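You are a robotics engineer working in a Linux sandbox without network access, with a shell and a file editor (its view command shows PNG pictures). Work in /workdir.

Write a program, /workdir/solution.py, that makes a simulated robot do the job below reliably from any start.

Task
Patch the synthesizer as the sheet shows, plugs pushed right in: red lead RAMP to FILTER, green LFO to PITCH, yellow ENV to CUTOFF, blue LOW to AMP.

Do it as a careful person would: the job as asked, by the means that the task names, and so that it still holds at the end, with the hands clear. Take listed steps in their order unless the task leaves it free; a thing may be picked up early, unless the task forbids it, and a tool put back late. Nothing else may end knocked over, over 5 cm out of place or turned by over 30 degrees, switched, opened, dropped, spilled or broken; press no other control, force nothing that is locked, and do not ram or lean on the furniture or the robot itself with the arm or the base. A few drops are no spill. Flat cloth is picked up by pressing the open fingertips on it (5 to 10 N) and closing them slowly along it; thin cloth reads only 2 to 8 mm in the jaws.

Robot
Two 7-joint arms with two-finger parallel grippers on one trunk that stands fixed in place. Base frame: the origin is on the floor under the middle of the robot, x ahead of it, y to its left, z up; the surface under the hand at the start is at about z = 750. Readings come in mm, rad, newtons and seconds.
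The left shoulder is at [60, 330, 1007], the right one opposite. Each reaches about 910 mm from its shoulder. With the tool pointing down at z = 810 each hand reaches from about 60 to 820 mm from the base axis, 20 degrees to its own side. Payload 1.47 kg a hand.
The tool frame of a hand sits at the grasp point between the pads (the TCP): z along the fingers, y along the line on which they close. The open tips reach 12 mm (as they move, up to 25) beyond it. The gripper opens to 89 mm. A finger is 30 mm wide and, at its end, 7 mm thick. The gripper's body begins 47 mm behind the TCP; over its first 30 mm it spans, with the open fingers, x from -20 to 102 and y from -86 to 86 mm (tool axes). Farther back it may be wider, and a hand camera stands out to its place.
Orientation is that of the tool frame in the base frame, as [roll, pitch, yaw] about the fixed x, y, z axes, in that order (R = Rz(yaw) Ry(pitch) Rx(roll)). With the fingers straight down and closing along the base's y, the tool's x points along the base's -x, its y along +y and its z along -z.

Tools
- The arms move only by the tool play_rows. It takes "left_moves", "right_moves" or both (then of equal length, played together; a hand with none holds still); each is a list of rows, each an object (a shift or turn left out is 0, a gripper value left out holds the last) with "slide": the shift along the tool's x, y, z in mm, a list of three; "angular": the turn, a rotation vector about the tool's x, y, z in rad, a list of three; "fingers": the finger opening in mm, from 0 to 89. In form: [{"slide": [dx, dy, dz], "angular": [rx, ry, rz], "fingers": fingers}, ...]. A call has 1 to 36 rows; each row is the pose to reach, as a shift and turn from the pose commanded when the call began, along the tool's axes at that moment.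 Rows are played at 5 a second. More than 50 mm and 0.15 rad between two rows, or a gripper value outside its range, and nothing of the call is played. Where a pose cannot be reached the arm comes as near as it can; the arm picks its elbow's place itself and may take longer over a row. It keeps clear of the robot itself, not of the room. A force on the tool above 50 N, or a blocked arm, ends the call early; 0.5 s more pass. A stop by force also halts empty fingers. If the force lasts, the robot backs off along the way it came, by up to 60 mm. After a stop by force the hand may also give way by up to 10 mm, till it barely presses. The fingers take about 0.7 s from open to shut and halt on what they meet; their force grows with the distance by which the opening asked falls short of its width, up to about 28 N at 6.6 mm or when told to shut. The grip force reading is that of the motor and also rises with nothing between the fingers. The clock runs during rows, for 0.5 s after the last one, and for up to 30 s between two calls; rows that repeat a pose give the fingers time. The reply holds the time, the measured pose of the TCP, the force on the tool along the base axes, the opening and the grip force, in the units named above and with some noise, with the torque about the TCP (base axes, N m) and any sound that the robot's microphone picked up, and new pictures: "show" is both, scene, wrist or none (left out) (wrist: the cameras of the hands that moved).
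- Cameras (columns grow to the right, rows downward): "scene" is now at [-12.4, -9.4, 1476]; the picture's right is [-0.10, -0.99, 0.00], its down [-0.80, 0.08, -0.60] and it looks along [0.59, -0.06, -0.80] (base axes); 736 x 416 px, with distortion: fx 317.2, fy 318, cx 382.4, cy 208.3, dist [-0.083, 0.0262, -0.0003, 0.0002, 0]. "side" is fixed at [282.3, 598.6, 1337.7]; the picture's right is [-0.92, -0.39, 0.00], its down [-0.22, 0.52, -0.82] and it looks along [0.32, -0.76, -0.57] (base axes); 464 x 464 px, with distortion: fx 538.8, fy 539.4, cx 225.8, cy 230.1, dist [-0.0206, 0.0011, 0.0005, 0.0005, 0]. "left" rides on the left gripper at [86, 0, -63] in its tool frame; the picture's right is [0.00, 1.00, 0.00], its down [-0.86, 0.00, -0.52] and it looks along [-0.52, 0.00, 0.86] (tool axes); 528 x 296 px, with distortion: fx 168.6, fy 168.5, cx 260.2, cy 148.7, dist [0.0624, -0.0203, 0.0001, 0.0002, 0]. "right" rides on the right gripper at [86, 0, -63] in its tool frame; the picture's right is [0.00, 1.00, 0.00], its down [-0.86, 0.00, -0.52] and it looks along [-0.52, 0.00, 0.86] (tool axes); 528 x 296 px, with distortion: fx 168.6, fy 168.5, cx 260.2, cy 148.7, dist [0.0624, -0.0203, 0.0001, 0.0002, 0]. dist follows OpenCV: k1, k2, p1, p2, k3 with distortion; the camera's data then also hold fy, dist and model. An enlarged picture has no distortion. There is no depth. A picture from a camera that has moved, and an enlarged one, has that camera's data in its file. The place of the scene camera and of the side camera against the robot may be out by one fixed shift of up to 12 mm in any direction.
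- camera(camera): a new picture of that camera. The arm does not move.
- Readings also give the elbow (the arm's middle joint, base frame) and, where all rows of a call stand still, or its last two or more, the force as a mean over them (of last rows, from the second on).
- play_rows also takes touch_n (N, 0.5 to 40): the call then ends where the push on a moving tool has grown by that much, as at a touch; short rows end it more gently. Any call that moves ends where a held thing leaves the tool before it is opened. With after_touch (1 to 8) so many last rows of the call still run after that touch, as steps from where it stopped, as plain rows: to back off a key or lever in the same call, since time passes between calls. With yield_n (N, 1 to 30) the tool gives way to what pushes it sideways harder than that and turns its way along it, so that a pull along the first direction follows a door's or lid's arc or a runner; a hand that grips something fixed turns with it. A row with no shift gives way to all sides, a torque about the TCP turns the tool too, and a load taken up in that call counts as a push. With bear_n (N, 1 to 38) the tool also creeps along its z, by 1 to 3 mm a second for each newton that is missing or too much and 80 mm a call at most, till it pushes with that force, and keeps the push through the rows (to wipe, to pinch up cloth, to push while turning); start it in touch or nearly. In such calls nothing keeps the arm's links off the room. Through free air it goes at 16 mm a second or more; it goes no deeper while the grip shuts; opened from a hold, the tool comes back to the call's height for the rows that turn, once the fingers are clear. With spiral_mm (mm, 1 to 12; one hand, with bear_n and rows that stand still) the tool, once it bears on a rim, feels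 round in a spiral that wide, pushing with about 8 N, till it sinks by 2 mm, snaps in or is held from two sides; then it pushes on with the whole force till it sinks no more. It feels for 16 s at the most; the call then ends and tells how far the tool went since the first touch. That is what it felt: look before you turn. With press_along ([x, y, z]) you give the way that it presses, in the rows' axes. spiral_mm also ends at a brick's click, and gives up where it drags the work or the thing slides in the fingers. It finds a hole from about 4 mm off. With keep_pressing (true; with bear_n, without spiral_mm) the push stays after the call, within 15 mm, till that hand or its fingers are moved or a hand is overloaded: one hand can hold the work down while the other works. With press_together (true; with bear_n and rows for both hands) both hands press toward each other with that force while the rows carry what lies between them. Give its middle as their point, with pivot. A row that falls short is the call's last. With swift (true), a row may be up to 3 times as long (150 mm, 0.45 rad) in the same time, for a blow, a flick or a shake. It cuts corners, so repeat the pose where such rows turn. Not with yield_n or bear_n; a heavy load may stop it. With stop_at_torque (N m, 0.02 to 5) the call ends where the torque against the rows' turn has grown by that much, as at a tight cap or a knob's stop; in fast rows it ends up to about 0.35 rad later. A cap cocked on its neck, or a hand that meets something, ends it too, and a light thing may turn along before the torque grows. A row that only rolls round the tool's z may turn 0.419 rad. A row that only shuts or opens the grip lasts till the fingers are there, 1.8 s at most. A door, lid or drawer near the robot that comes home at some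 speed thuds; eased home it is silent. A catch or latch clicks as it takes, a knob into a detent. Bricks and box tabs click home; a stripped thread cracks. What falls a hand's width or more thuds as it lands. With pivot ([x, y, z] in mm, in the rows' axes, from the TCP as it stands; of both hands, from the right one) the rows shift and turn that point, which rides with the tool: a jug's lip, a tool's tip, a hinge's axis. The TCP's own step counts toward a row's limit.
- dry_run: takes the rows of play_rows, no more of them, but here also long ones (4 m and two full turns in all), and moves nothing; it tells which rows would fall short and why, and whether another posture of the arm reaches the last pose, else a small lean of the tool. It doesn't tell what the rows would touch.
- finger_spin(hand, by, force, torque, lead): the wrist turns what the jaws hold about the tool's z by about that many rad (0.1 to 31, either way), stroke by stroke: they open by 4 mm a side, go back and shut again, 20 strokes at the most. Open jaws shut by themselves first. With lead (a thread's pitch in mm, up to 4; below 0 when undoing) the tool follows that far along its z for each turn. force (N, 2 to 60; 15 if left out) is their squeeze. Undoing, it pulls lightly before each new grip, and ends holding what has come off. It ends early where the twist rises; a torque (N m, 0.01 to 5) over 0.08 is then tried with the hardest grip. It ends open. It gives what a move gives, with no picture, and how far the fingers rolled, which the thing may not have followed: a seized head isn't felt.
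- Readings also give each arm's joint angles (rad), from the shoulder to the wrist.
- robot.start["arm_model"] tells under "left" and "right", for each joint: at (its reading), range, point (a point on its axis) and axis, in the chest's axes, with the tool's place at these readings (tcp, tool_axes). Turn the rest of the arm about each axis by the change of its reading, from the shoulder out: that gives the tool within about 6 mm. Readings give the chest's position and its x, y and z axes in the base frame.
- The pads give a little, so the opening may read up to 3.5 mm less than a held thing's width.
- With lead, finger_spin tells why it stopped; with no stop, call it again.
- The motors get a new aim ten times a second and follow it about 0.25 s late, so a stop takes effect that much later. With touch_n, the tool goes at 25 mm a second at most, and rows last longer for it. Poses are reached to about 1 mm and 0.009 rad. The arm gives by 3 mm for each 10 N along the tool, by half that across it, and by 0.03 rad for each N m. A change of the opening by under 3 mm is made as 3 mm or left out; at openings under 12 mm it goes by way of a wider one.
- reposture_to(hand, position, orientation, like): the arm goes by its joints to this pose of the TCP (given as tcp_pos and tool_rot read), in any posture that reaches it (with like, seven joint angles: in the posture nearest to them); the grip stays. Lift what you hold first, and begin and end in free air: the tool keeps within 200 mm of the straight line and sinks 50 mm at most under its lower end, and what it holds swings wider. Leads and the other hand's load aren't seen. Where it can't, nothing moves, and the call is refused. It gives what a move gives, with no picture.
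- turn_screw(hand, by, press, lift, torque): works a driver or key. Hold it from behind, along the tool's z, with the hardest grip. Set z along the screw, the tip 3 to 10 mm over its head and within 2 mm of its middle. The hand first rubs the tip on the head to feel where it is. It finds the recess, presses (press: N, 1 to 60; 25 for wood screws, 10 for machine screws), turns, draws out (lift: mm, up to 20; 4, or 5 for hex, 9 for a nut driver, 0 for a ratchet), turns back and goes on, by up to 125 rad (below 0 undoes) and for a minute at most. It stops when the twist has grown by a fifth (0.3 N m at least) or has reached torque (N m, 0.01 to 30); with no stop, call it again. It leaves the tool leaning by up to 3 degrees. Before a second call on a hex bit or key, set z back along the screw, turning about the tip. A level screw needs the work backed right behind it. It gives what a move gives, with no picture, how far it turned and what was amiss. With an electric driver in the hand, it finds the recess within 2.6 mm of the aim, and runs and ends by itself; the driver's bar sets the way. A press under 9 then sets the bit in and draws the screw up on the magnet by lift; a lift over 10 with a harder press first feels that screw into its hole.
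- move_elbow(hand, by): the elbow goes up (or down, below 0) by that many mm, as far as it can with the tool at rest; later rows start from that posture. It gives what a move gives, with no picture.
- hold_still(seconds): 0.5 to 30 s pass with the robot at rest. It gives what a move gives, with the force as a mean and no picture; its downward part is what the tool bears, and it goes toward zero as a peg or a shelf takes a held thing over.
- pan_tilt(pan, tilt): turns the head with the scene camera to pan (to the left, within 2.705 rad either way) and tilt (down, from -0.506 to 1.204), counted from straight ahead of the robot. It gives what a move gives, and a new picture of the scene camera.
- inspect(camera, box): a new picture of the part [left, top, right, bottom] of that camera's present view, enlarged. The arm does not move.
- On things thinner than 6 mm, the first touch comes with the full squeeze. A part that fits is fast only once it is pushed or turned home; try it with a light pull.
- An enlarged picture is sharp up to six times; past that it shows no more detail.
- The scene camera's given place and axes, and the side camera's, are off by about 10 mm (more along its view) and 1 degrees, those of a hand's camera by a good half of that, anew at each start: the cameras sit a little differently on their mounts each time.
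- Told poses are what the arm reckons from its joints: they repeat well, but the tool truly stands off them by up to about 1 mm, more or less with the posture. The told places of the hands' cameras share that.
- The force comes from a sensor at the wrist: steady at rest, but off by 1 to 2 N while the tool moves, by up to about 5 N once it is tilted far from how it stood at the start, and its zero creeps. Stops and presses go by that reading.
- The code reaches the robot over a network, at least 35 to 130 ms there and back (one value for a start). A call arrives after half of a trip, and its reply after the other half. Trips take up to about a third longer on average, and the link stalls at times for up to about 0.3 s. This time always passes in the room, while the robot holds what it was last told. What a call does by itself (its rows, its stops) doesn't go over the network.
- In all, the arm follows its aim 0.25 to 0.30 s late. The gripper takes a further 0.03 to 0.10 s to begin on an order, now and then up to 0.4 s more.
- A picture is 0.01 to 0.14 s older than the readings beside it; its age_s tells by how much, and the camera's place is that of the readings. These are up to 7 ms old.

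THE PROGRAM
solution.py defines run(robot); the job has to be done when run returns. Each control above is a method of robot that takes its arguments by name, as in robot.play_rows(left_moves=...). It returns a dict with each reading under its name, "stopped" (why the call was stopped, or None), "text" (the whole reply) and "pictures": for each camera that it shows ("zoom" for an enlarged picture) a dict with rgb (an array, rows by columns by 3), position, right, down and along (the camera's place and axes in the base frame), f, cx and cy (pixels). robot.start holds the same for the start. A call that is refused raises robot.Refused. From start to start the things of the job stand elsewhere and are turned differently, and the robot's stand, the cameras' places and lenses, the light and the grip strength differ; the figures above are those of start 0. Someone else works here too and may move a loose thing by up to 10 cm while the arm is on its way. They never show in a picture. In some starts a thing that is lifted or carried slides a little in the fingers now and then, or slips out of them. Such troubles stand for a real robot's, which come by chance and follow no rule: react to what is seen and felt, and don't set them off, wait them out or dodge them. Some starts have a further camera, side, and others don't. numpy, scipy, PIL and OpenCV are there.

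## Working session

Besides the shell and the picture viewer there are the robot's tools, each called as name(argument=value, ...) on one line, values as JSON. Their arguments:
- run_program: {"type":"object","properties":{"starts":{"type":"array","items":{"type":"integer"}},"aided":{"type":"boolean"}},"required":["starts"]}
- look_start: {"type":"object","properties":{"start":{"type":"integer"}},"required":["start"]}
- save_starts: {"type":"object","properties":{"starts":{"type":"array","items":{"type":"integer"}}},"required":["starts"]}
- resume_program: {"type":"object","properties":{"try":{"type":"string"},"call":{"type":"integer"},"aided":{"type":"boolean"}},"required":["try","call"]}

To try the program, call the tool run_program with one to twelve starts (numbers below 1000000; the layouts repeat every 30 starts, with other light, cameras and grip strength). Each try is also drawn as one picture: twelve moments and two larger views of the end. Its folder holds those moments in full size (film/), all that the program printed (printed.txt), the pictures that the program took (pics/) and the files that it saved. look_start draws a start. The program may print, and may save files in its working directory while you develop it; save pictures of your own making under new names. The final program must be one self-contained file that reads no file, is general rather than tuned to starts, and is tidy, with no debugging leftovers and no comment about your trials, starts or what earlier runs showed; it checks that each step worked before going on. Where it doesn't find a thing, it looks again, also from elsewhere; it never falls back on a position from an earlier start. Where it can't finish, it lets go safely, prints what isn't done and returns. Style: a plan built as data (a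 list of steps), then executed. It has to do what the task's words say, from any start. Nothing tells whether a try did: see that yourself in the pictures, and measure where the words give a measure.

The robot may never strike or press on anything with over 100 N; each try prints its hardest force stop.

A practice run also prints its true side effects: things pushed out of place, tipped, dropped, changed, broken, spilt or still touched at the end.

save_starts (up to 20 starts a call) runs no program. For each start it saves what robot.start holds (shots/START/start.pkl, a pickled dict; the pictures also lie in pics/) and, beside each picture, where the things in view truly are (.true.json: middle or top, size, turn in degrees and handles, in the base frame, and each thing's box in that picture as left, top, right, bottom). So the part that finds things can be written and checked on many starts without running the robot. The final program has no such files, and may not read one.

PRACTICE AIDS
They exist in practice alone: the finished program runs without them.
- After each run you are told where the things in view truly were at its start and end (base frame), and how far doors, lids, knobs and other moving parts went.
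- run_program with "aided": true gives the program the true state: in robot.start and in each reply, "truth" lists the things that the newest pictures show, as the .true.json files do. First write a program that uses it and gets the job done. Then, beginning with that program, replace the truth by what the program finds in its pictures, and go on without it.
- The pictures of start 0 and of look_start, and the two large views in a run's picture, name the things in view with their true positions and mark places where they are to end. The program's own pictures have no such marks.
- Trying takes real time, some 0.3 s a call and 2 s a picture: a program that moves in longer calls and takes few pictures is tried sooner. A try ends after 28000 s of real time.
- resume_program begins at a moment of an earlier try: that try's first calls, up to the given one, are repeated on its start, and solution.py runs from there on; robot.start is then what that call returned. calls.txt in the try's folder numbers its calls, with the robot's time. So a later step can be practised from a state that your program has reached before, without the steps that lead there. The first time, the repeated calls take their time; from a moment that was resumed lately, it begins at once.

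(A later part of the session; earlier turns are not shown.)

```bash
cd /workdir; sed -n 288,422p src/g_job.py
```

```text
    def pick_up(self, grasp, move):
        """Look closely at a loose plug and take it; tell whether the hand can go on to the jack."""
        bench, colour = self.bench, move.colour
        hand, seen = grasp.hand, grasp.plug
        self.misses.append((middle(seen), hand))
        chain = grip_chain(grasp.grip, seen)
        hand.travel([chain], [0], self.boxes(hand))

        def look(plug, size):
            return Silhouette(hand.camera.look(around(middle(plug), size)), colour, plug.shoulder)

        silhouettes = [look(seen, 60)]
        hand.slide(*chain[1])
        silhouettes.append(look(seen, 60))
        spotted = [plug for likeness, plug in spot_plugs(silhouettes[1], lambda _: underside(seen))
                   if likeness > LIKE_A_PLUG]
        guess = min(spotted, key=lambda plug: dist(middle(plug), middle(seen)), default=seen)
        plug = measure_plug(silhouettes, guess, bench)
        others = [other for other in bench.loose[colour] if other is not seen]
        bench.loose[colour] = others + [plug]
        grasp = self.best_grasp([hand], [plug], move)
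        if grasp is None:
            raise Trouble(f"there is no room for the fingers round the {colour} plug")
        pos, rot = grip_pose(grasp.grip, plug)
        if np.linalg.norm(turn_between(hand.pose[1], rot)) > 0.5:
            hand.travel([[(pos + 120 * UP, rot), (pos, rot)]], [0], self.boxes(hand))
        hand.slide(pos + 100 * UP, rot)
        hand.grip(grasp.grip.opening)
        hand.feel_to(pos + 35 * UP, rot)
        self.close_on(hand, measure_plug(silhouettes + [look(plug, 45)], plug, bench), grasp.grip)
        bench.loose[colour] = others
        return grasp.direct

    def close_on(self, hand, plug, grip):
        """Lower the open fingers round a plug, feeling for what it lies on, and shut them."""
        pos, rot = grip_pose(grip, plug)
        hand.feel_to(pos + 12 * UP, rot)
        clearance = placed(hull(grip.opening), pos, rot)[:, 2].min() - underside(plug)
        if hand.slide(pos - UP * (clearance + 2.5) * (clearance < 2.5), rot, step=1.5, touch=GENTLE):
            early = hand.pose[0][2] - (pos[2] - clearance)
            if early > 3.5:
                raise Trouble("a finger came down on something beside the plug")
            plug = Plug(plug.shoulder + UP * early, plug.tail)
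            hand.shift(UP * 1.0)
        self.shut_on(hand, plug)

    def shut_on(self, hand, plug):
        opening = hand.grip(0)
        if abs(opening - 2 * RADIUS) > 2.5:
            raise Trouble(f"the fingers shut to {opening:.1f} mm, which is not a plug's barrel")
        hand.take(plug)

    def unplug(self, move):
        """Pull a plug out of its jack and bring it before the synthesizer; give the hand."""
        bench, plug = self.bench, self.bench.socket(move.jack)
        front = -heading(bench.panel.yaw)
        costs, seats = self.seats(plug_in_hand(9 * DEG, 6.0, PAD_START), move)
        costs = costs + self.across_cord(seats, plug.shoulder + 200 * front)
        chains = [[(pos + way_out(rot) + lift * UP, rot) for lift in (110, 0)] + [(pos, rot)]
                  for _, (pos, rot) in seats]
        hand = min(self.hands, key=lambda hand: min([np.inf, *(costs + hand.efforts(chains, self.boxes(hand)))]))
        _, beside, seat = chains[hand.travel(chains, costs, self.boxes(hand))]
        self.refusals.append((move.jack, forward(seat[1])))
        hand.grip(RELEASE)
        hand.feel_to(*beside)
        try:
            hand.feel_to(*seat)
            self.shut_on(hand, plug)
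            hand.shift(42 * UP, step=2.0, touch=FIRM)
            if not self.link.heard("pop"):
                self.snaps(hand, seat[0])
                raise Trouble(f"the plug does not come out of {move.jack}")
        except Trouble:
            self.let_go(hand)
            raise
        self.refusals.pop()
        del bench.seated[move.jack]
        hand.shift(90 * UP + 80 * front, step=12.0, touch=GENTLE)
        return hand

    def take_cord(self, colour):
        """Take a lead by its cord, near a plug that cannot be gripped; give the hand."""
        plug = min(self.bench.loose[colour], key=lambda plug: len(self.missed(plug)))
        away = 65 + 20 * len(self.missed(plug))
        self.misses.append((middle(plug), None))
        hand = self.pinch(middle(plug), [colour], away, 90)
        if hand is None:
            raise Trouble(f"there is no way to take hold of the {colour} lead")
        return hand

    def pinch(self, target, colours, away, slack):
        """Pinch a cord of one of these colours, about `away` from the target; give the hand, or None if none is there.

        The hand then counts as holding a plug that lies at the target, in line with the cord.
        """
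        bench, ways = self.bench, []
        hand, view = self.look_down(target, 240, away + 60)
        points = {colour: Silhouette(view, colour, target).spread(target[2]) for colour in COLOURS}
        coloured, boxes = np.vstack(list(points.values())), bench.case() + bench.things()
        for point, along in (strand for colour in colours for strand in strands(points[colour])):
            along = along * np.copysign(1, along @ (point - target))
            plug = Plug(point - along * (dist(point, target) + BARREL / 2), along)
            pos, off = point * [1, 1, 0] + UP * (bench.floor(point) + PAD_END + 8), abs(dist(point, target) - away)
            for rot in (tool_axes(azimuth_of(along) + back, 0) for back in (0, np.pi) if off < slack):
                x, y, _ = np.abs((coloured - point) @ rot).T
                crowded = ((x < PAD_HALF + 3) & (y > 6) & (y < RELEASE / 2 + 10)).sum() > 10
                gap = gaps(placed(hull(RELEASE), pos + np.outer((0, 20, 50), UP), rot), boxes).min()
                if gap > 0.5:
                    ways.append((off / 15 + 4 * crowded + max(6 - gap, 0) / 2, pos, rot, plug))
        if not ways:
            return None
        costs, places, axes, plugs = zip(*sorted(ways, key=lambda way: way[0])[:40])
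        best = hand.travel([[(pos + 120 * UP, rot), (pos, rot)] for pos, rot in zip(places, axes)], costs,
                           self.boxes(hand))
        hand.grip(RELEASE)
        hand.feel_to(places[best], axes[best])
        hand.shift(-12 * UP, step=1.0, touch=GENTLE)
        hand.shift(0.7 * UP)
        if not 1.5 < hand.grip(0) < 2 * RADIUS + 2:
            raise Trouble("the fingers missed the cord")
        hand.take(plugs[best])
        return hand

    def clear_jack(self, jack):
        """If a cord lies across a jack, lift it and let it fall to the back."""
        self.blocked.remove(jack)
        hand = self.pinch(self.bench.socket(jack).shoulder, set(self.bench.seated.values()), 0, 14)
        if hand is not None:
            hand.shift(120 * UP, step=6.0, touch=GENTLE)
            hand.shift(110 * heading(self.bench.panel.yaw), step=6.0, touch=GENTLE)
            hand.grip(30)
            hand.shift(80 * UP, touch=GENTLE)

    # ---- freeing a lead
```

```bash
cd /workdir; cat src/c_view.py src/d_panel.py
```

```text
# ---------------------------------------------------------------- cameras

def camera_frame(picture):
    axes = np.array([picture["right"], picture["down"], picture["along"]], float).T
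    return np.array(picture["position"], float), Rot.from_matrix(axes).as_matrix()


class View:
    """An enlarged picture, free of distortion, with the camera that took it."""

    def __init__(self, camera, picture):
        self.camera, self.rgb = camera, np.asarray(picture["rgb"])
        self.told = camera_frame(picture)
        self.f, self.middle = picture["f"], np.array([picture["cx"], picture["cy"]], float)
        self.size = np.array(self.rgb.shape[1::-1])

    def frame(self, fix=None):
        """The camera's place and axes, with the error of its mounting taken out."""
        fix = self.camera.fix if fix is None else fix
        pos, axes = self.told
        return pos + axes @ fix[:3], axes @ turn(fix[3:])

    def project(self, points, fix=None):
        pos, axes = self.frame(fix)
        local = (points - pos) @ axes
        return self.middle + self.f * local[..., :2] / np.maximum(local[..., 2:], 1.0)

    def scale(self, points):
        """Pixels for each mm at these points."""
        pos, axes = self.frame()
        return self.f / np.maximum((points - pos) @ axes[:, 2], 1.0)

    def on_level(self, pixels, z):
        """Where the rays through these pixels meet the height z."""
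        pos, axes = self.frame()
        flat = (np.asarray(pixels, float) - self.middle) / self.f
        rays = np.concatenate([flat, np.ones_like(flat[..., :1])], -1) @ axes.T
        return pos + rays * ((z - pos[2]) / np.minimum(rays[..., 2:], -1e-3))

    def shows(self, pixels, margin=0):
        return ((pixels >= margin) & (pixels <= self.size - 1 - margin)).all(-1)

    def sample(self, image, points):
        """The image's values at a grid of points; zero outside of it."""
        return cv2.remap(image, self.project(points).astype(np.float32), None, cv2.INTER_LINEAR)


class Camera:
    """The scene camera or a hand's camera; `fix` is the error of its mounting, as a shift and a turn."""

    def __init__(self, link, name, picture, hand=None):
        self.link, self.name, self.hand, self.lens = link, name, hand, picture
        self.fix = np.zeros(6)
        self.doubt = np.array([10.0, 10.0, 30.0, DEG, DEG, DEG]) * (0.6 if hand else 1.0)
        pos, axes = camera_frame(picture)
        tcp, rot = hand.pose if hand else (np.zeros(3), np.eye(3))
        self.mount = rot.T @ (pos - tcp), rot.T @ axes

    def look(self, points=None):
        """A picture enlarged onto these points, or of all that the camera sees."""
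        size = np.array(self.lens["rgb"].shape[1::-1], float)
        low, high = np.zeros(2), size
        if points is not None:
            tcp, rot = self.hand.pose if self.hand else (np.zeros(3), np.eye(3))
            local = (points - tcp - rot @ self.mount[0]) @ rot @ self.mount[1]
            flat = np.clip(local[:, :2] / np.maximum(local[:, 2:], 1.0), -1.6, 1.6)
            k1, k2 = self.lens.get("dist", (0, 0))[:2]
            r2 = (flat ** 2).sum(1, keepdims=True)
            pixels = flat * (1 + k1 * r2 + k2 * r2 ** 2) * self.lens["f"] + [self.lens["cx"], self.lens["cy"]]
            span = size * np.clip((np.ptp(pixels, axis=0) / size).max(), 1 / 6, 1)
            low = np.clip((pixels.min(0) + pixels.max(0) - span) / 2, 0, size - span)
            high = low + span
        box = [int(round(v)) for v in (*low, *high)]
        return View(self, self.link.call("inspect", camera=self.name, box=box)["pictures"]["zoom"])

    def aim(self, target, distance, rot):
        """The tool pose with these axes from which a hand's camera looks straight at the target."""
        return target - rot @ (self.mount[0] + distance * self.mount[1][:, 2]), rot

    def above(self, target, height):
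        """Tool poses from which a hand's camera looks straight down at the target."""
        axes = [tool_axes(azimuth * DEG, tilt * DEG) for azimuth, tilt in product(range(-90, 91, 45), (15, 8))]
        return [(target + height * UP - rot @ self.mount[0], rot) for rot in axes]


def around(point, x, y=None, z=0.0):
    return point + np.array(list(product((-x, x), (-(y or x), y or x), (-z, z))))


# ---------------------------------------------------------------- finding the synthesizer

def panel_grid(x0, x1, y0, y1, step):
    x, y = np.meshgrid(np.arange(x0, x1 + step / 2, step), np.arange(y0, y1 + step / 2, step), indexing="ij")
    return np.stack([x, y, np.zeros_like(x)], -1)


def blurred(image, sigma):
    return cv2.GaussianBlur(image, (0, 0), max(float(sigma), 0.3))


def peak(scores):
    """The highest score and its place, to a fraction of a cell; None for the place if it lies on the border."""
    i, j = np.unravel_index(scores.argmax(), scores.shape)
    if not (0 < i < scores.shape[0] - 1 and 0 < j < scores.shape[1] - 1):
        return scores[i, j], None
    lines = scores[i - 1:i + 2, j], scores[i, j - 1:j + 2]
    return scores[i, j], np.array([i, j]) + [(a - c) / min(2 * (a - 2 * b + c), -1e-9) for a, b, c in lines]


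class Panel:
    """Where the synthesizer stands: pose is (x, y, yaw) and z the height of its panel.

    Until the cameras are calibrated the panel may look too large or small; a pose then has a scale as well.
    """

    STEP, FACE, TOLERANCE = 0.5, (-80.0, 26.0, -118.0, 118.0), 2.5
    GRID = panel_grid(*FACE, STEP)

    def __init__(self):
        self.pose, self.z, self.calibrated = None, TABLE_Z + CASE_HEIGHT, False
        x, y = self.GRID[..., 0], self.GRID[..., 1]
        face = np.zeros(x.shape, np.float32)
        for jack in JACKS.values():
            ring = np.hypot(x - jack[0], y - jack[1])
            face[(ring > 3.8) & (ring < 9.2)] = 0.6
            face[(abs(x + 20) < 6.5) & (abs(y - jack[1]) < 21)] = 0.8
            face[(abs(x + 67) < 4) & (abs(y - jack[1]) < 17)] = 0.4
        self.face = blurred(face, 1.5)
        self.marks = [self.mark(jack, 11.5, 11.5) for jack in JACKS.values()]
        self.ring = self.mark(JACKS["LFO"], 10, 10)[1]

    def mark(self, point, *half):
        """A point of the panel, and the pattern around it."""
        (i, j), (di, dj) = ((point[:2] - self.FACE[::2]) / self.STEP).astype(int), (int(h / self.STEP) for h in half)
        return point, self.face[i - di:i + di + 1, j - dj:j + dj + 1]

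    @property
    def yaw(self):
        return self.pose[2]

    @property
    def table(self):
        return self.z - CASE_HEIGHT

    def to_base(self, points, pose=None):
        x, y, yaw, scale = (*(self.pose if pose is None else pose), 1.0)[:4]
        return scale * np.asarray(points, float) @ turn(UP * yaw).T + [x, y, self.z]

    def to_panel(self, points):
        return (points - self.to_base(np.zeros(3))) @ turn(UP * self.yaw)

    def box(self, low, high):
        return box_between(low, high, self.to_base(np.zeros(3)), turn(UP * self.yaw))

    def outline(self, margin, pose=None):
        return self.to_base(around(np.array([-25.0, 0.0, 0.0]), 65 + margin, 130 + margin), pose)

    def shades(self, view, place, blur):
        """The view's brightness, smoothed over blur mm; strong colours count as dark."""
        return blurred(np.sqrt(view.rgb.min(2).astype(np.float32) + 4), blur * view.scale(place))

    def search(self, view, guess, reach, swing):
        """The pose, within reach and swing of the guess, at which the view looks most like the panel, or None."""
        step, (x0, x1, y0, y1) = 2.0, self.FACE
        image = self.shades(view, self.to_base(np.zeros(3), guess), 1.2)
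        pattern = blurred(self.face, 2.4)[::4, ::4]
        pattern = pattern - blurred(pattern, 5)
        grid, best = panel_grid(x0 - reach, x1 + reach, y0 - reach, y1 + reach, step), (0.0, None)
        yaws = guess[2] + np.linspace(-swing, swing, 2 * int(swing / (2.5 * DEG)) + 1)
        for rest in product(yaws) if self.calibrated else product(yaws, (0.86, 0.93, 1.0, 1.07, 1.15)):
            pose = (*guess[:2], *rest)
            flat = view.sample(image, self.to_base(grid, pose))
            flat = flat - blurred(flat, 5)
            flat = flat / (np.sqrt(blurred(flat ** 2, 8)) + 0.3)
            score, cell = peak(cv2.matchTemplate(flat, pattern, cv2.TM_CCORR) / np.abs(pattern).sum())
            if cell is not None and score > best[0]:
                best = score, np.array([*self.to_base([*(cell * step - reach), 0], pose)[:2], *rest])
        return best[1]

    def match(self, view, pose, marks, slack, least=0.68):
        """Those of the marks that the view shows near their places for this pose, and their pixels."""
        image = self.shades(view, self.to_base(np.zeros(3), pose), 0.4)
        points, pixels = [], []
        for mark, pattern in marks:
            x, y = (np.array(pattern.shape) - 1) / 2 * self.STEP
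            if not view.shows(view.project(self.to_base(around(mark, x, y), pose))).all():
                continue
            grid = self.to_base(panel_grid(-x - slack, x + slack, -y - slack, y + slack, self.STEP) + mark, pose)
            score, cell = peak(cv2.matchTemplate(view.sample(image, grid), pattern, cv2.TM_CCOEFF_NORMED))
            if cell is not None and score > least:
                points.append(mark)
                pixels.append(view.project(self.to_base(mark + [*(cell * self.STEP - slack), 0], pose)))
        return np.array(points), np.array(pixels)

    def sight(self, view, guess, reach):
        """The panel in one view: its pose, the marks seen and their pixels; None if it is not there."""
        pose = self.search(view, guess, reach, 10 * DEG)
        for slack in (7.0, 3.0):
            if pose is None:
                return None
            points, pixels = self.match(view, pose, self.marks, slack)
            if len(points) < 4:
                return None
            seen = view.on_level(pixels, self.z)
            pose = least_squares(lambda p: (self.to_base(points, p) - seen)[:, :2].ravel(), pose,
                                 loss="cauchy", x_scale="jac").x
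        good = dist(self.to_base(points, pose), seen) < 4
        if good.sum() < 4 or np.ptp(points[good, 1]) < 40:
            return None
        return pose[:3], points[good], pixels[good]

    def see_jack(self, view, jack):
        """Where a near view shows a jack; None if there is none about where it should be."""
        _, pixels = self.match(view, self.pose, [(JACKS[jack], self.ring)], 6.0, 0.62)
        return view.on_level(pixels[0], self.z) if len(pixels) else None

    def calibrate(self, sightings):
        """Fit the cameras' mountings and the panel's place to several views; give the misfit left."""
        cameras = list(dict.fromkeys(view.camera for view, _, _ in sightings))
        doubt = np.concatenate([camera.doubt for camera in cameras])

        def misfit(x):
            fixes = dict(zip(cameras, (x[4:] * doubt).reshape(-1, 6)))
            errors = []
            for view, points, pixels in sightings:
                places = self.to_base(points, x[:3]) + UP * x[3]
                errors.append((view.project(places, fixes[view.camera]) - pixels) / view.scale(places)[:, None])
            return np.concatenate(errors).ravel()

        start = np.concatenate([self.pose[:3], [0.0], np.concatenate([camera.fix for camera in cameras]) / doubt])
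        x = least_squares(lambda x: np.concatenate([misfit(x) / 0.6, x[3:4] / 1.5, x[4:]]), start,
                          loss="soft_l1", f_scale=2.0, x_scale="jac").x
        error = float(np.percentile(np.abs(misfit(x)), 95))
        if error <= self.TOLERANCE:
            self.pose, self.z, self.calibrated = x[:3], self.z + x[3], True
            for camera, fix in zip(cameras, (x[4:] * doubt).reshape(-1, 6)):
                camera.fix = fix
        return error

    def learn(self, sightings):
        """Take the panel's real look, lettering included, from the calibrated views."""
        faces = []
        for view, _, _ in sightings:
            grid = self.to_base(self.GRID)
            face = view.sample(self.shades(view, grid[0, 0], 0.4), grid)
            shown = view.shows(view.project(grid))
            faces.append(np.where(shown, (face - face[shown].mean()) / face[shown].std(), np.nan))
        self.face = np.nan_to_num(np.nanmedian(faces, 0)).astype(np.float32)
        self.marks = [self.mark(jack, 11.5, 11.5) for jack in JACKS.values()]
        self.marks += [self.mark(jack - (20, 0, 0), 9, 18) for jack in JACKS.values()]
```

```bash
cd /workdir; cat src/e_plugs.py src/f_bench.py; cat src/z_dev.py src/y_force.py; cat tmp/o.sh
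```

```text
# ---------------------------------------------------------------- finding plugs

# Hue and its tolerance, in degrees, and the saturation that marks the core of each lead's colour.
COLOURS = {"red": (-5, 15, 0.36), "green": (135, 45, 0.24), "yellow": (48, 13, 0.48), "blue": (220, 25, 0.3)}


def colour_mask(view, colour, scale):
    """Pixels of a colour: its saturated cores, grown over gloss and shade to where the chroma falls off."""
    hue, tolerance, core = COLOURS[colour]
    image = blurred(view.rgb.astype(np.float32), 0.7)
    grey = np.median(image[::4, ::4].reshape(-1, 3), 0) + 5
    h, s, v = cv2.split(cv2.cvtColor(image * np.clip(grey.mean() / grey, 0.85, 1.2), cv2.COLOR_RGB2HSV))
    chroma = s * v * (np.abs((h - hue + 180) % 360 - 180) < tolerance)

    def widest(values, mm):
        size = 2 * max(int(round(mm * scale)), 2) + 1
        return cv2.dilate(values, cv2.getStructuringElement(cv2.MORPH_ELLIPSE, (size, size)))

    near_core = widest((chroma > core * (v + 12)).astype(np.uint8), 6.0)
    return near_core & (chroma > 0.4 * widest(chroma, 2.5)) & (chroma > 0.3 * core * v + 6)


class Silhouette:
    """What a view shows of one colour, as the signed distance to its edge in pixels; below zero inside."""

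    def __init__(self, view, colour, near):
        self.view, mask = view, colour_mask(view, colour, view.scale(near))
        _, labels, stats, _ = cv2.connectedComponentsWithStats(1 - mask, connectivity=4)
        mask[(stats[:, cv2.CC_STAT_AREA] < 70 * view.scale(near) ** 2)[labels]] = 1
        inside, outside = (cv2.distanceTransform(m, cv2.DIST_L2, cv2.DIST_MASK_PRECISE) for m in (mask, 1 - mask))
        self.edge = blurred(np.minimum(outside - inside + mask - 0.5, 500), 0.8)

    def depth(self, points):
        """How far, in mm, the points appear outside of the colour."""
        pixels = self.view.project(points)
        edge = map_coordinates(self.edge, [pixels[..., 1], pixels[..., 0]], order=1, mode="nearest")
        return np.where(self.view.shows(pixels), edge / self.view.scale(points), 10.0)

    def cores(self):
        """The pixels that lie deepest inside of the colour, the deepest first, and their depths in pixels."""
        rows, columns = np.nonzero((self.edge <= cv2.erode(self.edge, np.ones((5, 5)))) & (self.edge < -1.5))
        order = np.argsort(self.edge[rows, columns])[:400]
        return np.stack([columns, rows], 1)[order], -self.edge[rows, columns][order]

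    def spread(self, z):
        """Points of the colour, as if it all lay on the height z."""
        pixels = np.argwhere(self.edge < 0.3)[:, ::-1]
        return self.view.on_level(np.random.default_rng(0).permutation(pixels)[:4000], z)

    def bearings(self, plug):
        """Unit vectors across the plug: sideways as seen from the camera, and toward the cord in the picture."""
        ray = unit(plug.shoulder + plug.tail * BARREL / 2 - self.view.frame()[0])
        side = unit(np.cross(plug.tail, ray))
        return side, np.cross(side, plug.tail) * -np.sign(plug.tail @ ray + 1e-9)

    def misfit(self, plug):
        """How far the plug's outline lies from the colour's edge, point by point."""
        side, back = self.bearings(plug)
        along, radius, angle = OUTLINE.T[:, :, None]
        return self.depth(plug.shoulder + along * plug.tail + radius * (np.cos(angle) * side + np.sin(angle) * back))

    def likeness(self, plug):
        """From 0 to 1: is the colour where the plug's barrel and boot would be, and not beside them?"""
        side, _ = self.bearings(plug)
        along, across, weight = PROBES.T
        inside = np.clip(0.5 - self.depth(plug.shoulder + along[:, None] * plug.tail + across[:, None] * side), 0, 1)
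        return float(inside @ weight)


def plug_outline():
    """Points of a plug's outline, as distance from the shoulder, radius and angle round the axis."""
    flanks = [(a, RADIUS, 0) for a in np.linspace(3, BARREL - 3, 6)]
    boot = [(BARREL + 4, 4.0, 0), (BARREL + 8, 3.3, 0)]
    rims = [(0, RADIUS, -a * DEG) for a in (25, 40, 50, 58)] + [(BARREL, RADIUS, a * DEG) for a in (15, 30)]
    half = np.array(flanks + boot + rims)
    return np.vstack([half, half * [1, 1, -1] + [0, 0, np.pi]])


def plug_probes():
    """Points in and beside a plug, as distance from the shoulder, distance aside and weight."""
    groups = [(0.8, product(np.linspace(2, BARREL - 2, 6), (-4.5, 0, 4.5))),
              (0.2, product(BARREL + np.array([3, 6, 9, 13]), (0,))),
              (-0.5, product(np.linspace(2, BARREL - 2, 6), (-10, 10))),
              (-0.3, product((-8, -12, -16), (-2, 0, 2))),
              (-0.3, product(BARREL + np.array([8, 12]), (-7, 7)))]
    groups = [(weight, list(points)) for weight, points in groups]
    return np.array([(*point, weight / len(points)) for weight, points in groups for point in points])


OUTLINE, PROBES = plug_outline(), plug_probes()
LIKE_A_PLUG = 0.55


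def fit_plug(silhouettes, guess, doubts):
    """The plug that fits the silhouettes best, and the misfit of most of its outline.

    doubts(plug) gives the departures from what is expected, each in units of its uncertainty.
    """
    side = unit(np.cross(guess.tail, UP if abs(guess.tail[2]) < 0.9 else [1.0, 0.0, 0.0]))
    other = np.cross(guess.tail, side)

    def plug_at(x):
        tail = unit(guess.tail + (x[3] * side + x[4] * other) / 25)
        return Plug(guess.shoulder + x[:3] + (guess.tail - tail) * BARREL / 2, tail)

    def errors(x, soft):
        plug = plug_at(x)
        misfit = np.concatenate([s.misfit(plug) for s in silhouettes])
        return np.concatenate([np.sign(misfit) * soft * np.sqrt(np.log1p((misfit / soft) ** 2)) / 0.8, doubts(plug)])

    x = np.zeros(5)
    for soft in (4.0, 0.8):
        x = least_squares(lambda v: errors(v - 100, soft), x + 100, diff_step=5e-4, max_nfev=25, xtol=1e-5).x - 100
    plug = plug_at(x)
    return plug, max(float(np.percentile(np.abs(s.misfit(plug)), 70)) for s in silhouettes)


def lying_on(z, height, slope):
    return lambda plug: [(underside(plug) - z) / height, plug.tail[2] / slope]


def spot_plugs(silhouette, level):
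    """What may be plugs in one view, as (likeness, plug) with the likeliest first.

    They lie on the height level(pixel), which is None where none can.
    """
    view, tried, found = silhouette.view, [], []
    for pixel, depth in zip(*silhouette.cores()):
        z = level(pixel)
        if z is None:
            continue
        place = view.on_level(pixel, z + RADIUS)
        if not 3.8 < depth / view.scale(place) < 16 or any(dist(place, p) < 13 for p in tried):
            continue
        tried.append(place)
        tails = [heading(a * DEG) for a in range(0, 360, 15)]
        guess = max((Plug(place - tail * a, tail) for tail in tails for a in (7, 12, 16, 20, 25)),
                    key=silhouette.likeness)
        plug, _ = fit_plug([silhouette], guess, lying_on(z, 2.0, 0.03))
        found.append((silhouette.likeness(plug), plug))
    plugs = []
    for likeness, plug in sorted(found, key=lambda item: -item[0]):
        if all(dist(middle(plug), middle(other)) > 13 for _, other in plugs):
            plugs.append((likeness, plug))
    return plugs


def strands(points):
    """The places where points of one colour form a single straight cord, each with the cord's direction."""
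    for point in points[:300]:
        near = points[dist(points, point) < 14]
        spread, axes = np.linalg.eigh(np.cov(near.T, bias=True))
        if spread[1] < 2.2 ** 2 and spread[2] > 6.0 ** 2:
            yield near.mean(0), axes[:, 2]


# ---------------------------------------------------------------- the table as a whole

SHEET_HALF, SHEET_LENGTH, SHEET_LEAN = 212.0, 300.0, 27 * DEG
# The squares of the sheet's legend: how far left of its middle and how far up its face they are.
LEGEND = {"red": (177.0, 60.0), "green": (-21.0, 60.0), "yellow": (177.0, 27.0), "blue": (-21.0, 27.0)}
WALL_AWAY, EDGE_AWAY = 540.0, 335.0  # the table reaches at least so far right of the synthesizer and before it


def find_sheet(silhouettes, table):
    """The middle of the sheet's foot and its axes (into it, left, up its face); None if its legend is not seen."""
    view, squares = silhouettes["red"].view, {colour: np.array([0.0, *at]) for colour, at in LEGEND.items()}
    height = table + squares["red"][2] * np.cos(SHEET_LEAN)
    reds, greens = (view.on_level(silhouettes[colour].cores()[0][:25], height) for colour in ("red", "green"))
    best, sheet = 8.0, None
    for red, green in product(reds, greens):
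        yaw = azimuth_of(red - green) - np.pi / 2
        if abs(dist(red, green) - dist(squares["red"], squares["green"])) < 18 and abs(yaw) < 45 * DEG:
            axes = turn(UP * yaw) @ turn([0.0, SHEET_LEAN, 0.0])
            foot = (red + green - axes @ (squares["red"] + squares["green"])) / 2
            score = sum(min(-silhouettes[c].depth((foot + axes @ at)[None])[0], 8.0) for c, at in squares.items())
            if score > best:
                best, sheet = score, (foot, axes)
    return sheet


def covers(view, corners):
    """A test of whether a pixel shows the solid with these corners."""
    outline = cv2.convexHull(view.project(corners).astype(np.float32))
    return lambda pixel: cv2.pointPolygonTest(outline, (float(pixel[0]), float(pixel[1])), False) >= 0


def plug_boxes(plug):
    return [rod(*spine(plug, (0, BARREL)), RADIUS), rod(*spine(plug, (-PIN, BARREL + BOOT)), 4.0)]


class Bench:
    """What stands and lies on the table: seated maps jacks to colours, loose and cords are kept by colour.

    wall is the least y, and edge the least x, that the table is known to reach.
    """

    def __init__(self, wall):
        self.panel, self.sheet, self.wall, self.edge = Panel(), None, wall, 0.0
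        self.seated, self.loose, self.cords = {}, {}, {}

    def socket(self, jack):
        """A plug as it stands when it is right in."""
        return Plug(self.panel.to_base(JACKS[jack]), UP)

    def boot(self, jack):
        """Where the cord leaves a plug in this jack."""
        return self.socket(jack).shoulder + (BARREL + BOOT) * UP

    def furniture(self):
        """The table, the wall and the robot's mast."""
        return [box_between((-400, -2000, 0), (2000, 2000, self.panel.table)),
                box_between((-2000, -2000, 0), (2000, self.wall, 2500)), box_between((-150, -70, 0), (40, 70, 1600))]

    def case(self):
        cheeks = [self.panel.box((CASE_FRONT, y - 5, -CASE_HEIGHT), (CASE_BACK, y + 5, 2)) for y in (-CHEEK_Y, CHEEK_Y)]
        return cheeks + [self.panel.box((CASE_FRONT, -CASE_SIDE, -CASE_HEIGHT), (CASE_BACK, CASE_SIDE, 0))]

    def things(self, without=None):
        """The knobs, the sheet and the plugs, but for one."""
        boxes = [self.panel.box((45, -96, 0), (69, 96, 19))]
        if self.sheet is not None:
            boxes.append(box_between((0, -SHEET_HALF, 0), (200, SHEET_HALF, SHEET_LENGTH), *self.sheet))
        for plug in [self.socket(jack) for jack in self.seated] + sum(self.loose.values(), []):
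            if without is None or dist(middle(plug), middle(without)) > 5:
                boxes += plug_boxes(plug)
        return boxes

    def obstacles(self):
        if self.panel.pose is None:
            return self.furniture() + [box_between((300, -2000, 0), (2000, 2000, TABLE_Z + 120))]
        return self.furniture() + self.case() + self.things()

    def floor(self, point):
        """The height of the panel or the table below a point."""
        on_case = (np.abs(self.panel.to_panel(point)[:2]) < (CASE_BACK, CASE_SIDE)).all()
        return self.panel.z if on_case else self.panel.table

    def crowding(self, points, colour, room):
        """From 0 to 1: how near the other leads come to these points, seen from above."""
        others = [cord for other, cord in self.cords.items() if other != colour]
        return max(1 - min(cord.query(points[:, :2])[0].min() for cord in others) / room, 0.0)

    def spot(self, silhouette):
        """What may be loose plugs in a silhouette, as (likeness, plug) with the likeliest first."""
        panel, view = self.panel, silhouette.view
        taken = [covers(view, around(middle(self.socket(jack)) + 6 * UP, 9, 9, 22)) for jack in self.seated]
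        if self.sheet is not None:
            face = np.array([(0, y, z) for y in (-SHEET_HALF, SHEET_HALF) for z in (12, SHEET_LENGTH)])
            taken.append(covers(view, placed(face, *self.sheet)))
        on_panel = covers(view, panel.to_base(around(UP * RADIUS, CASE_BACK, CASE_SIDE)))

        def level(pixel):
            return None if any(test(pixel) for test in taken) else panel.z if on_panel(pixel) else panel.table

        return [(likeness, plug) for likeness, plug in spot_plugs(silhouette, level) if abs(plug.shoulder[1]) < 720]

    def find_leads(self, view):
        """Note the sheet, the loose plugs and the cords that a view of the whole table shows."""
        table = self.panel.table
        silhouettes = {colour: Silhouette(view, colour, self.panel.to_base(np.zeros(3))) for colour in COLOURS}
        self.sheet = find_sheet(silhouettes, table) or self.sheet
        for colour, silhouette in silhouettes.items():
            ends = 2 - list(self.seated.values()).count(colour)
            spotted = self.spot(silhouette)[:ends] if ends else []
            self.loose[colour] = [plug for likeness, plug in spotted if likeness > LIKE_A_PLUG]
            heights = (3,) if ends == 2 else (3, 30, 60)
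            self.cords[colour] = cKDTree(np.vstack([silhouette.spread(table + z)[:, :2] for z in heights]))

    def check_seated(self, view):
        """Forget each seated plug of which a view of the panel shows too little, where no other lead hides it."""
        silhouettes = {colour: Silhouette(view, colour, self.panel.to_base(np.zeros(3))) for colour in COLOURS}
        for jack, colour in list(self.seated.items()):
            plug = self.socket(jack)
            side, _ = silhouettes[colour].bearings(plug)
            points = spine(plug, np.linspace(1, BARREL - 2, 10))[:, None] + np.outer((-4, -2, 0, 2, 4), side)
            shown = silhouettes[colour].depth(points) < 0
            hidden = np.any([silhouettes[other].depth(points) < 1 for other in COLOURS if other != colour], 0)
            if (~shown & ~hidden).sum() > 0.45 * shown.sum() + 2:
                del self.seated[jack]


# ---- development hooks
import pickle as _pickle, time as _time, traceback as _tb
np.set_printoptions(precision=1, suppress=True, linewidth=220)
_S = dict(n=0, out=None, calls=None, views=[], job=None, tag='', truth=[])
def _say(*a):
    if _S['out'] is None: _S['out'] = open('out.txt', 'w')
    j = _S['job']; print(f"[{_S['n']} {j.link.now['time'] if j else 0:.0f}]", *a, file=_S['out'], flush=True)
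_call = Link.call
def _logged(self, name, **k):
    if _S['calls'] is None: _S['calls'] = open('calls.log', 'w')
    _S['n'] += 1
    try: r = _call(self, name, **k)
    except Refusal as e:
        _S['n'] -= 1; _say('REFUSED', str(e)[:160]); raise
    h = k.get('hand') or ('left' if 'left_moves' in k else 'right' if 'right_moves' in k else None)
    if 'truth' in r and r.get('pictures'): _S['truth'] = r['truth']
    line = f"{_S['n']} {r.get('time')} {_S['tag']} {name} "
    if h: line += f"{h[0]} {r[h+'_tcp_pos']} F{r[h+'_wrist_force']} op {r[h+'_opening']} {r[h+'_grasp_force']} q{np.round(r[h+'_joint angles'],1)} {({a:b for a,b in k.items() if a in ('touch_n','bear_n')}) or ''} {r.get('heard') or ''} {(r['stopped'] or '')[:110]} {[v for a,v in r.items() if 'since the' in a] or ''}"
    print(line, file=_S['calls'], flush=True)
    if h and (r.get('heard') or k.get('touch_n', 0) > 20 or (r['stopped'] and 'as much as was asked' not in r['stopped'] and 'bear_n' not in k)): _say('  *', line[len(str(_S['n'])):].replace('stopped in row', 'row')[:260])
    return r
Link.call = _logged
_look = Camera.look
def _looked(self, points=None):
    v = _look(self, points); j = _S['job']; v.n = _S['n']
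    _S['views'].append(dict(n=_S['n'], tag=_S['tag'], cam=self.name, fix=self.fix.copy(), truth=_S['truth'], pose=self.hand.pose if self.hand else None,
                            held=tuple(self.hand.held) if self.hand and self.hand.held else None, panel=(j.bench.panel.pose, j.bench.panel.z)))
    _pickle.dump(_S['views'], open('views.pkl', 'wb')); return v
Camera.look = _looked
def _err(plug, colour):
    ts = [t for t in _S['truth'] if t['name'] == colour + ' plug']
    if not ts: return ''
    c = plug.shoulder + 6.5 * plug.tail; t = min(ts, key=lambda t: dist(t['centre'], c)); a = heading((t['yaw'] - 90) * DEG)
    d = c - t['centre']
    if t['tilt'] < 30: return f"err {d} tilt {t['tilt']}/{np.arccos(plug.tail[2])/DEG:.0f}"
    return f"err along/across/z {np.array([d@a, d@np.cross(UP,a), d[2]])} yaw {wrap(azimuth_of(plug.tail)-azimuth_of(a))/DEG:.0f} slope {90-t['tilt']}/{np.arcsin(plug.tail[2])/DEG:.0f}"
def _hook(owner, name, after=None, before=None):
    f = getattr(owner, name)
    def g(j, *a, **k):
        tag = _S['tag']; _S['tag'] = name
        if owner is Job: _S['job'] = j
        try:
            if before: before(j, *a)
            r = f(j, *a, **k)
            if after: after(j, r, *a)
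            return r
        finally: _S['tag'] = tag
    setattr(owner, name, g)
def _snap(j, *a):
    if DEV_PICS: j.scene.look(around(j.bench.panel.to_base([-80, 0, 60]), 200, 380)); _say('  pic', _S['tag'])
def _perr(j):
    t = [t for t in _S['truth'] if t['name'] == 'patch synthesizer']; p = j.bench.panel
    return f"perr {p.to_base([1,0,0])[:2]-t[0]['centre'][:2]} {p.yaw/DEG-t[0]['yaw']-90:.1f}" if t else ''
def _surveyed(j, r):
    b = j.bench
    if _S.get('last') != _S['n']: _say('survey', b.panel.pose * [1, 1, 57.3], len(b.seated), ' '.join(f'{c[0]}{p.shoulder[0]:.0f},{p.shoulder[1]:.0f},{azimuth_of(p.tail)/DEG:.0f}' for c, ps in b.loose.items() for p in ps))
    _S['last'] = _S['n']
_hook(Job, 'take_stock'); _hook(Job, 'survey', _surveyed)
_hook(Job, 'calibrate', lambda j, r: _say('calibrated', j.bench.panel.pose * [1, 1, 57.3], round(j.bench.panel.z, 1), [c.fix * [1, 1, 1, 57, 57, 57] for c in [j.scene] + [h.camera for h in j.hands]]))
_hook(Panel, 'calibrate', lambda p, r, s: _say('  cal', round(r, 2), [len(x[1]) for x in s]))
_hook(Job, 'plug_in', before=lambda j, *a: (_say('== ', *a), _S.update(colour=a[0])))
_hook(Job, 'pick_up'); _hook(Job, 'lift'); _hook(Job, 'unplug', lambda j, h, m: _say('  UNPLUGGED', h.side)); _hook(Job, 'seek', lambda j, r, c: _say('  sought', r.shoulder, _err(r, c))); _hook(Job, 'pinch', lambda j, h, *a: _say('  pinch', a[0], a[2], h and (h.side, h.pose[0], h.width))); _hook(Job, 'clear_jack'); _hook(Job, 'push_home'); _hook(Job, 'find_hole', lambda j, r, h, p, R: _say('  hole', r, (h.pose[0] - p) @ np.array([forward(R), np.cross(UP, forward(R)), UP]).T)); _hook(Job, 'aim', lambda j, r, h, m: _say('  hold', _err(h.plug, m.colour), 'CORD' if m.jack in j.blocked else ''))
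_hook(Job, 'best_grasp', lambda j, g, *a: _say('  no grasp') if g is None else _say(f"  grasp {g.hand.side} lean {g.grip.lean/DEG:.0f} {(round(g.grip.roll/DEG, 0), *g.grip[2:])} cost {g.cost:.1f} {'' if g.direct else 'RELOC'}", g.plug.shoulder, g.plug.tail * 10, _err(g.plug, a[2].colour)))
_hook(Job, 'close_on', lambda j, r, h, p, g: _say('  shut', h.read('opening'), h.read('grasp_force'), _err(p, _S['colour']), 'dz', (middle(h.plug) - middle(p))))
_hook(Panel, 'see_jack', lambda p, r, v, jack: v.camera.hand and _say('  jack', None if r is None else r - p.to_base(JACKS[jack])))
_hook(Job, 'raise_lead', lambda j, r, h, f: _say('  raised', f, 'CAUGHT' if r else '', h.pose[0]))
_hook(Job, 'tip_case', lambda j, r, h: _say('  case lifted', r))
_hook(Job, 'lay_out', lambda j, r, *a: _say('  laid', j.bench.loose[a[1].colour][0].shoulder))
_hook(Job, 'carry', lambda j, r, h, *a: (_say('  carried az', round((azimuth_of(h.pose[1][:, 2]) - j.bench.panel.yaw) / DEG), h.joints),))
_mh = measure_held
def measure_held(s, p, a):
    r = _mh(s, p, a); _say('  swivel', round(np.arccos(min(r.tail @ p.tail, 1)) / DEG), round(s.likeness(r), 2)); return r
_hook(Job, 'put_down', lambda j, r, h, *a: _say('  put down', h.pose[0]))
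_hook(Job, 'insert', lambda j, r, *a: _say('  inserted'))
_print = print
def print(*a, **k):
    if 'file' not in k:
        _say('!!', *a); e = __import__('sys').exc_info()[1]
        if e is not None and not isinstance(e, Trouble): _say('TRACE', _tb.format_exc()[-700:].replace('\n', ' / '))
    _print(*a, **k)
DEV_PICS = True
_bg = Job.best_grasp
def _forced(j, hands, plugs, move):
    pick = list(COLOURS)[int(abs(j.link.robot.start['left_tcp_pos'][0]) * 10) % 4]
    if move.tied and move.colour == pick and not _S.get('forced'):
        _S['forced'] = True; _say('  FORCED'); return None
    return _bg(j, hands, plugs, move)
Job.best_grasp = _forced
#!/bin/bash
# short log of a run
for r in "$@"; do echo "#### $r"; grep -v "  cal \|survey\|  raised 4.0  \|inserted\|calibrated" /workdir/runs/${r/_/_start}/out.txt | python3 -c "
import sys,re
o='';last=''
nums=lambda s:','.join(str(round(float(x))) for x in re.findall(r'-?\d+\.?\d*',s))
for l in sys.stdin:
    m=re.match(r'\[(\d+) (\d+)\] +(.*)',l)
    if not m: continue
    n,t,s=m.groups()
    if s.startswith('=='): o+='\n'+n+' '+s.split()[2]
    elif s.startswith('grasp'): g=re.match(r'grasp (.)\w+ lean (\S+) \((.*?)\) cost (\S+) (RELOC)? *\[ *(\S+) +(\S+)',s); last=f' {g[1]} L{g[2]}'+('' if g[3]=='0.0, 28, 6.0' else ' '+g[3])+f' {g[5] or \"\"}({float(g[6]):.0f},{float(g[7]):.0f})'
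    elif s.startswith('shut'): o+=last
    elif s.startswith('laid'): o+=' lay('+','.join(nums(s).split(',')[:2])+')'
    elif s.startswith('carried'): o+=' az'+s.split()[2]
    elif s.startswith('jack'): o+=' J?' if 'None' in s else ''
    elif s.startswith('hold'): o+=' t'+(re.findall(r'tilt (\d+)',s) or ['X'])[0]+(' CORD' if 'CORD' in s else '')
    elif s.startswith('hole'): o+=' h('+nums(s)+')'+('' if 'True' in s else 'NO')
    elif s.startswith('swivel'): o+=' sw'+s[7:] if int(s.split()[1])>8 or float(s.split()[2])<0.62 else ''
    elif s.startswith('*') and 'push_home' in s and 'touch_n' in s: o+=' ok' if 'snap ' in s and 'passed' not in s else f' [{n}: '+re.search(r', ([\d.]+)\] F',s)[1]+(' snap 50N]' if 'snap ' in s else ' NO]')
    elif s.startswith('put down'): o+=' put('+nums(s)+')'
    elif s.startswith('REFUSED'): o+=' R'
    elif s.startswith('raised'): o+=' CAUGHT' if 'CAUGHT' in s else ''
    elif s.startswith('case lifted'): o+=' lifted'
    elif s.startswith('!!'): o+=' | '+n+' '+s.split(': ',1)[-1][:45]
    else: o+=' | '+n+' '+s[:130]
print(o.strip())"; done
```

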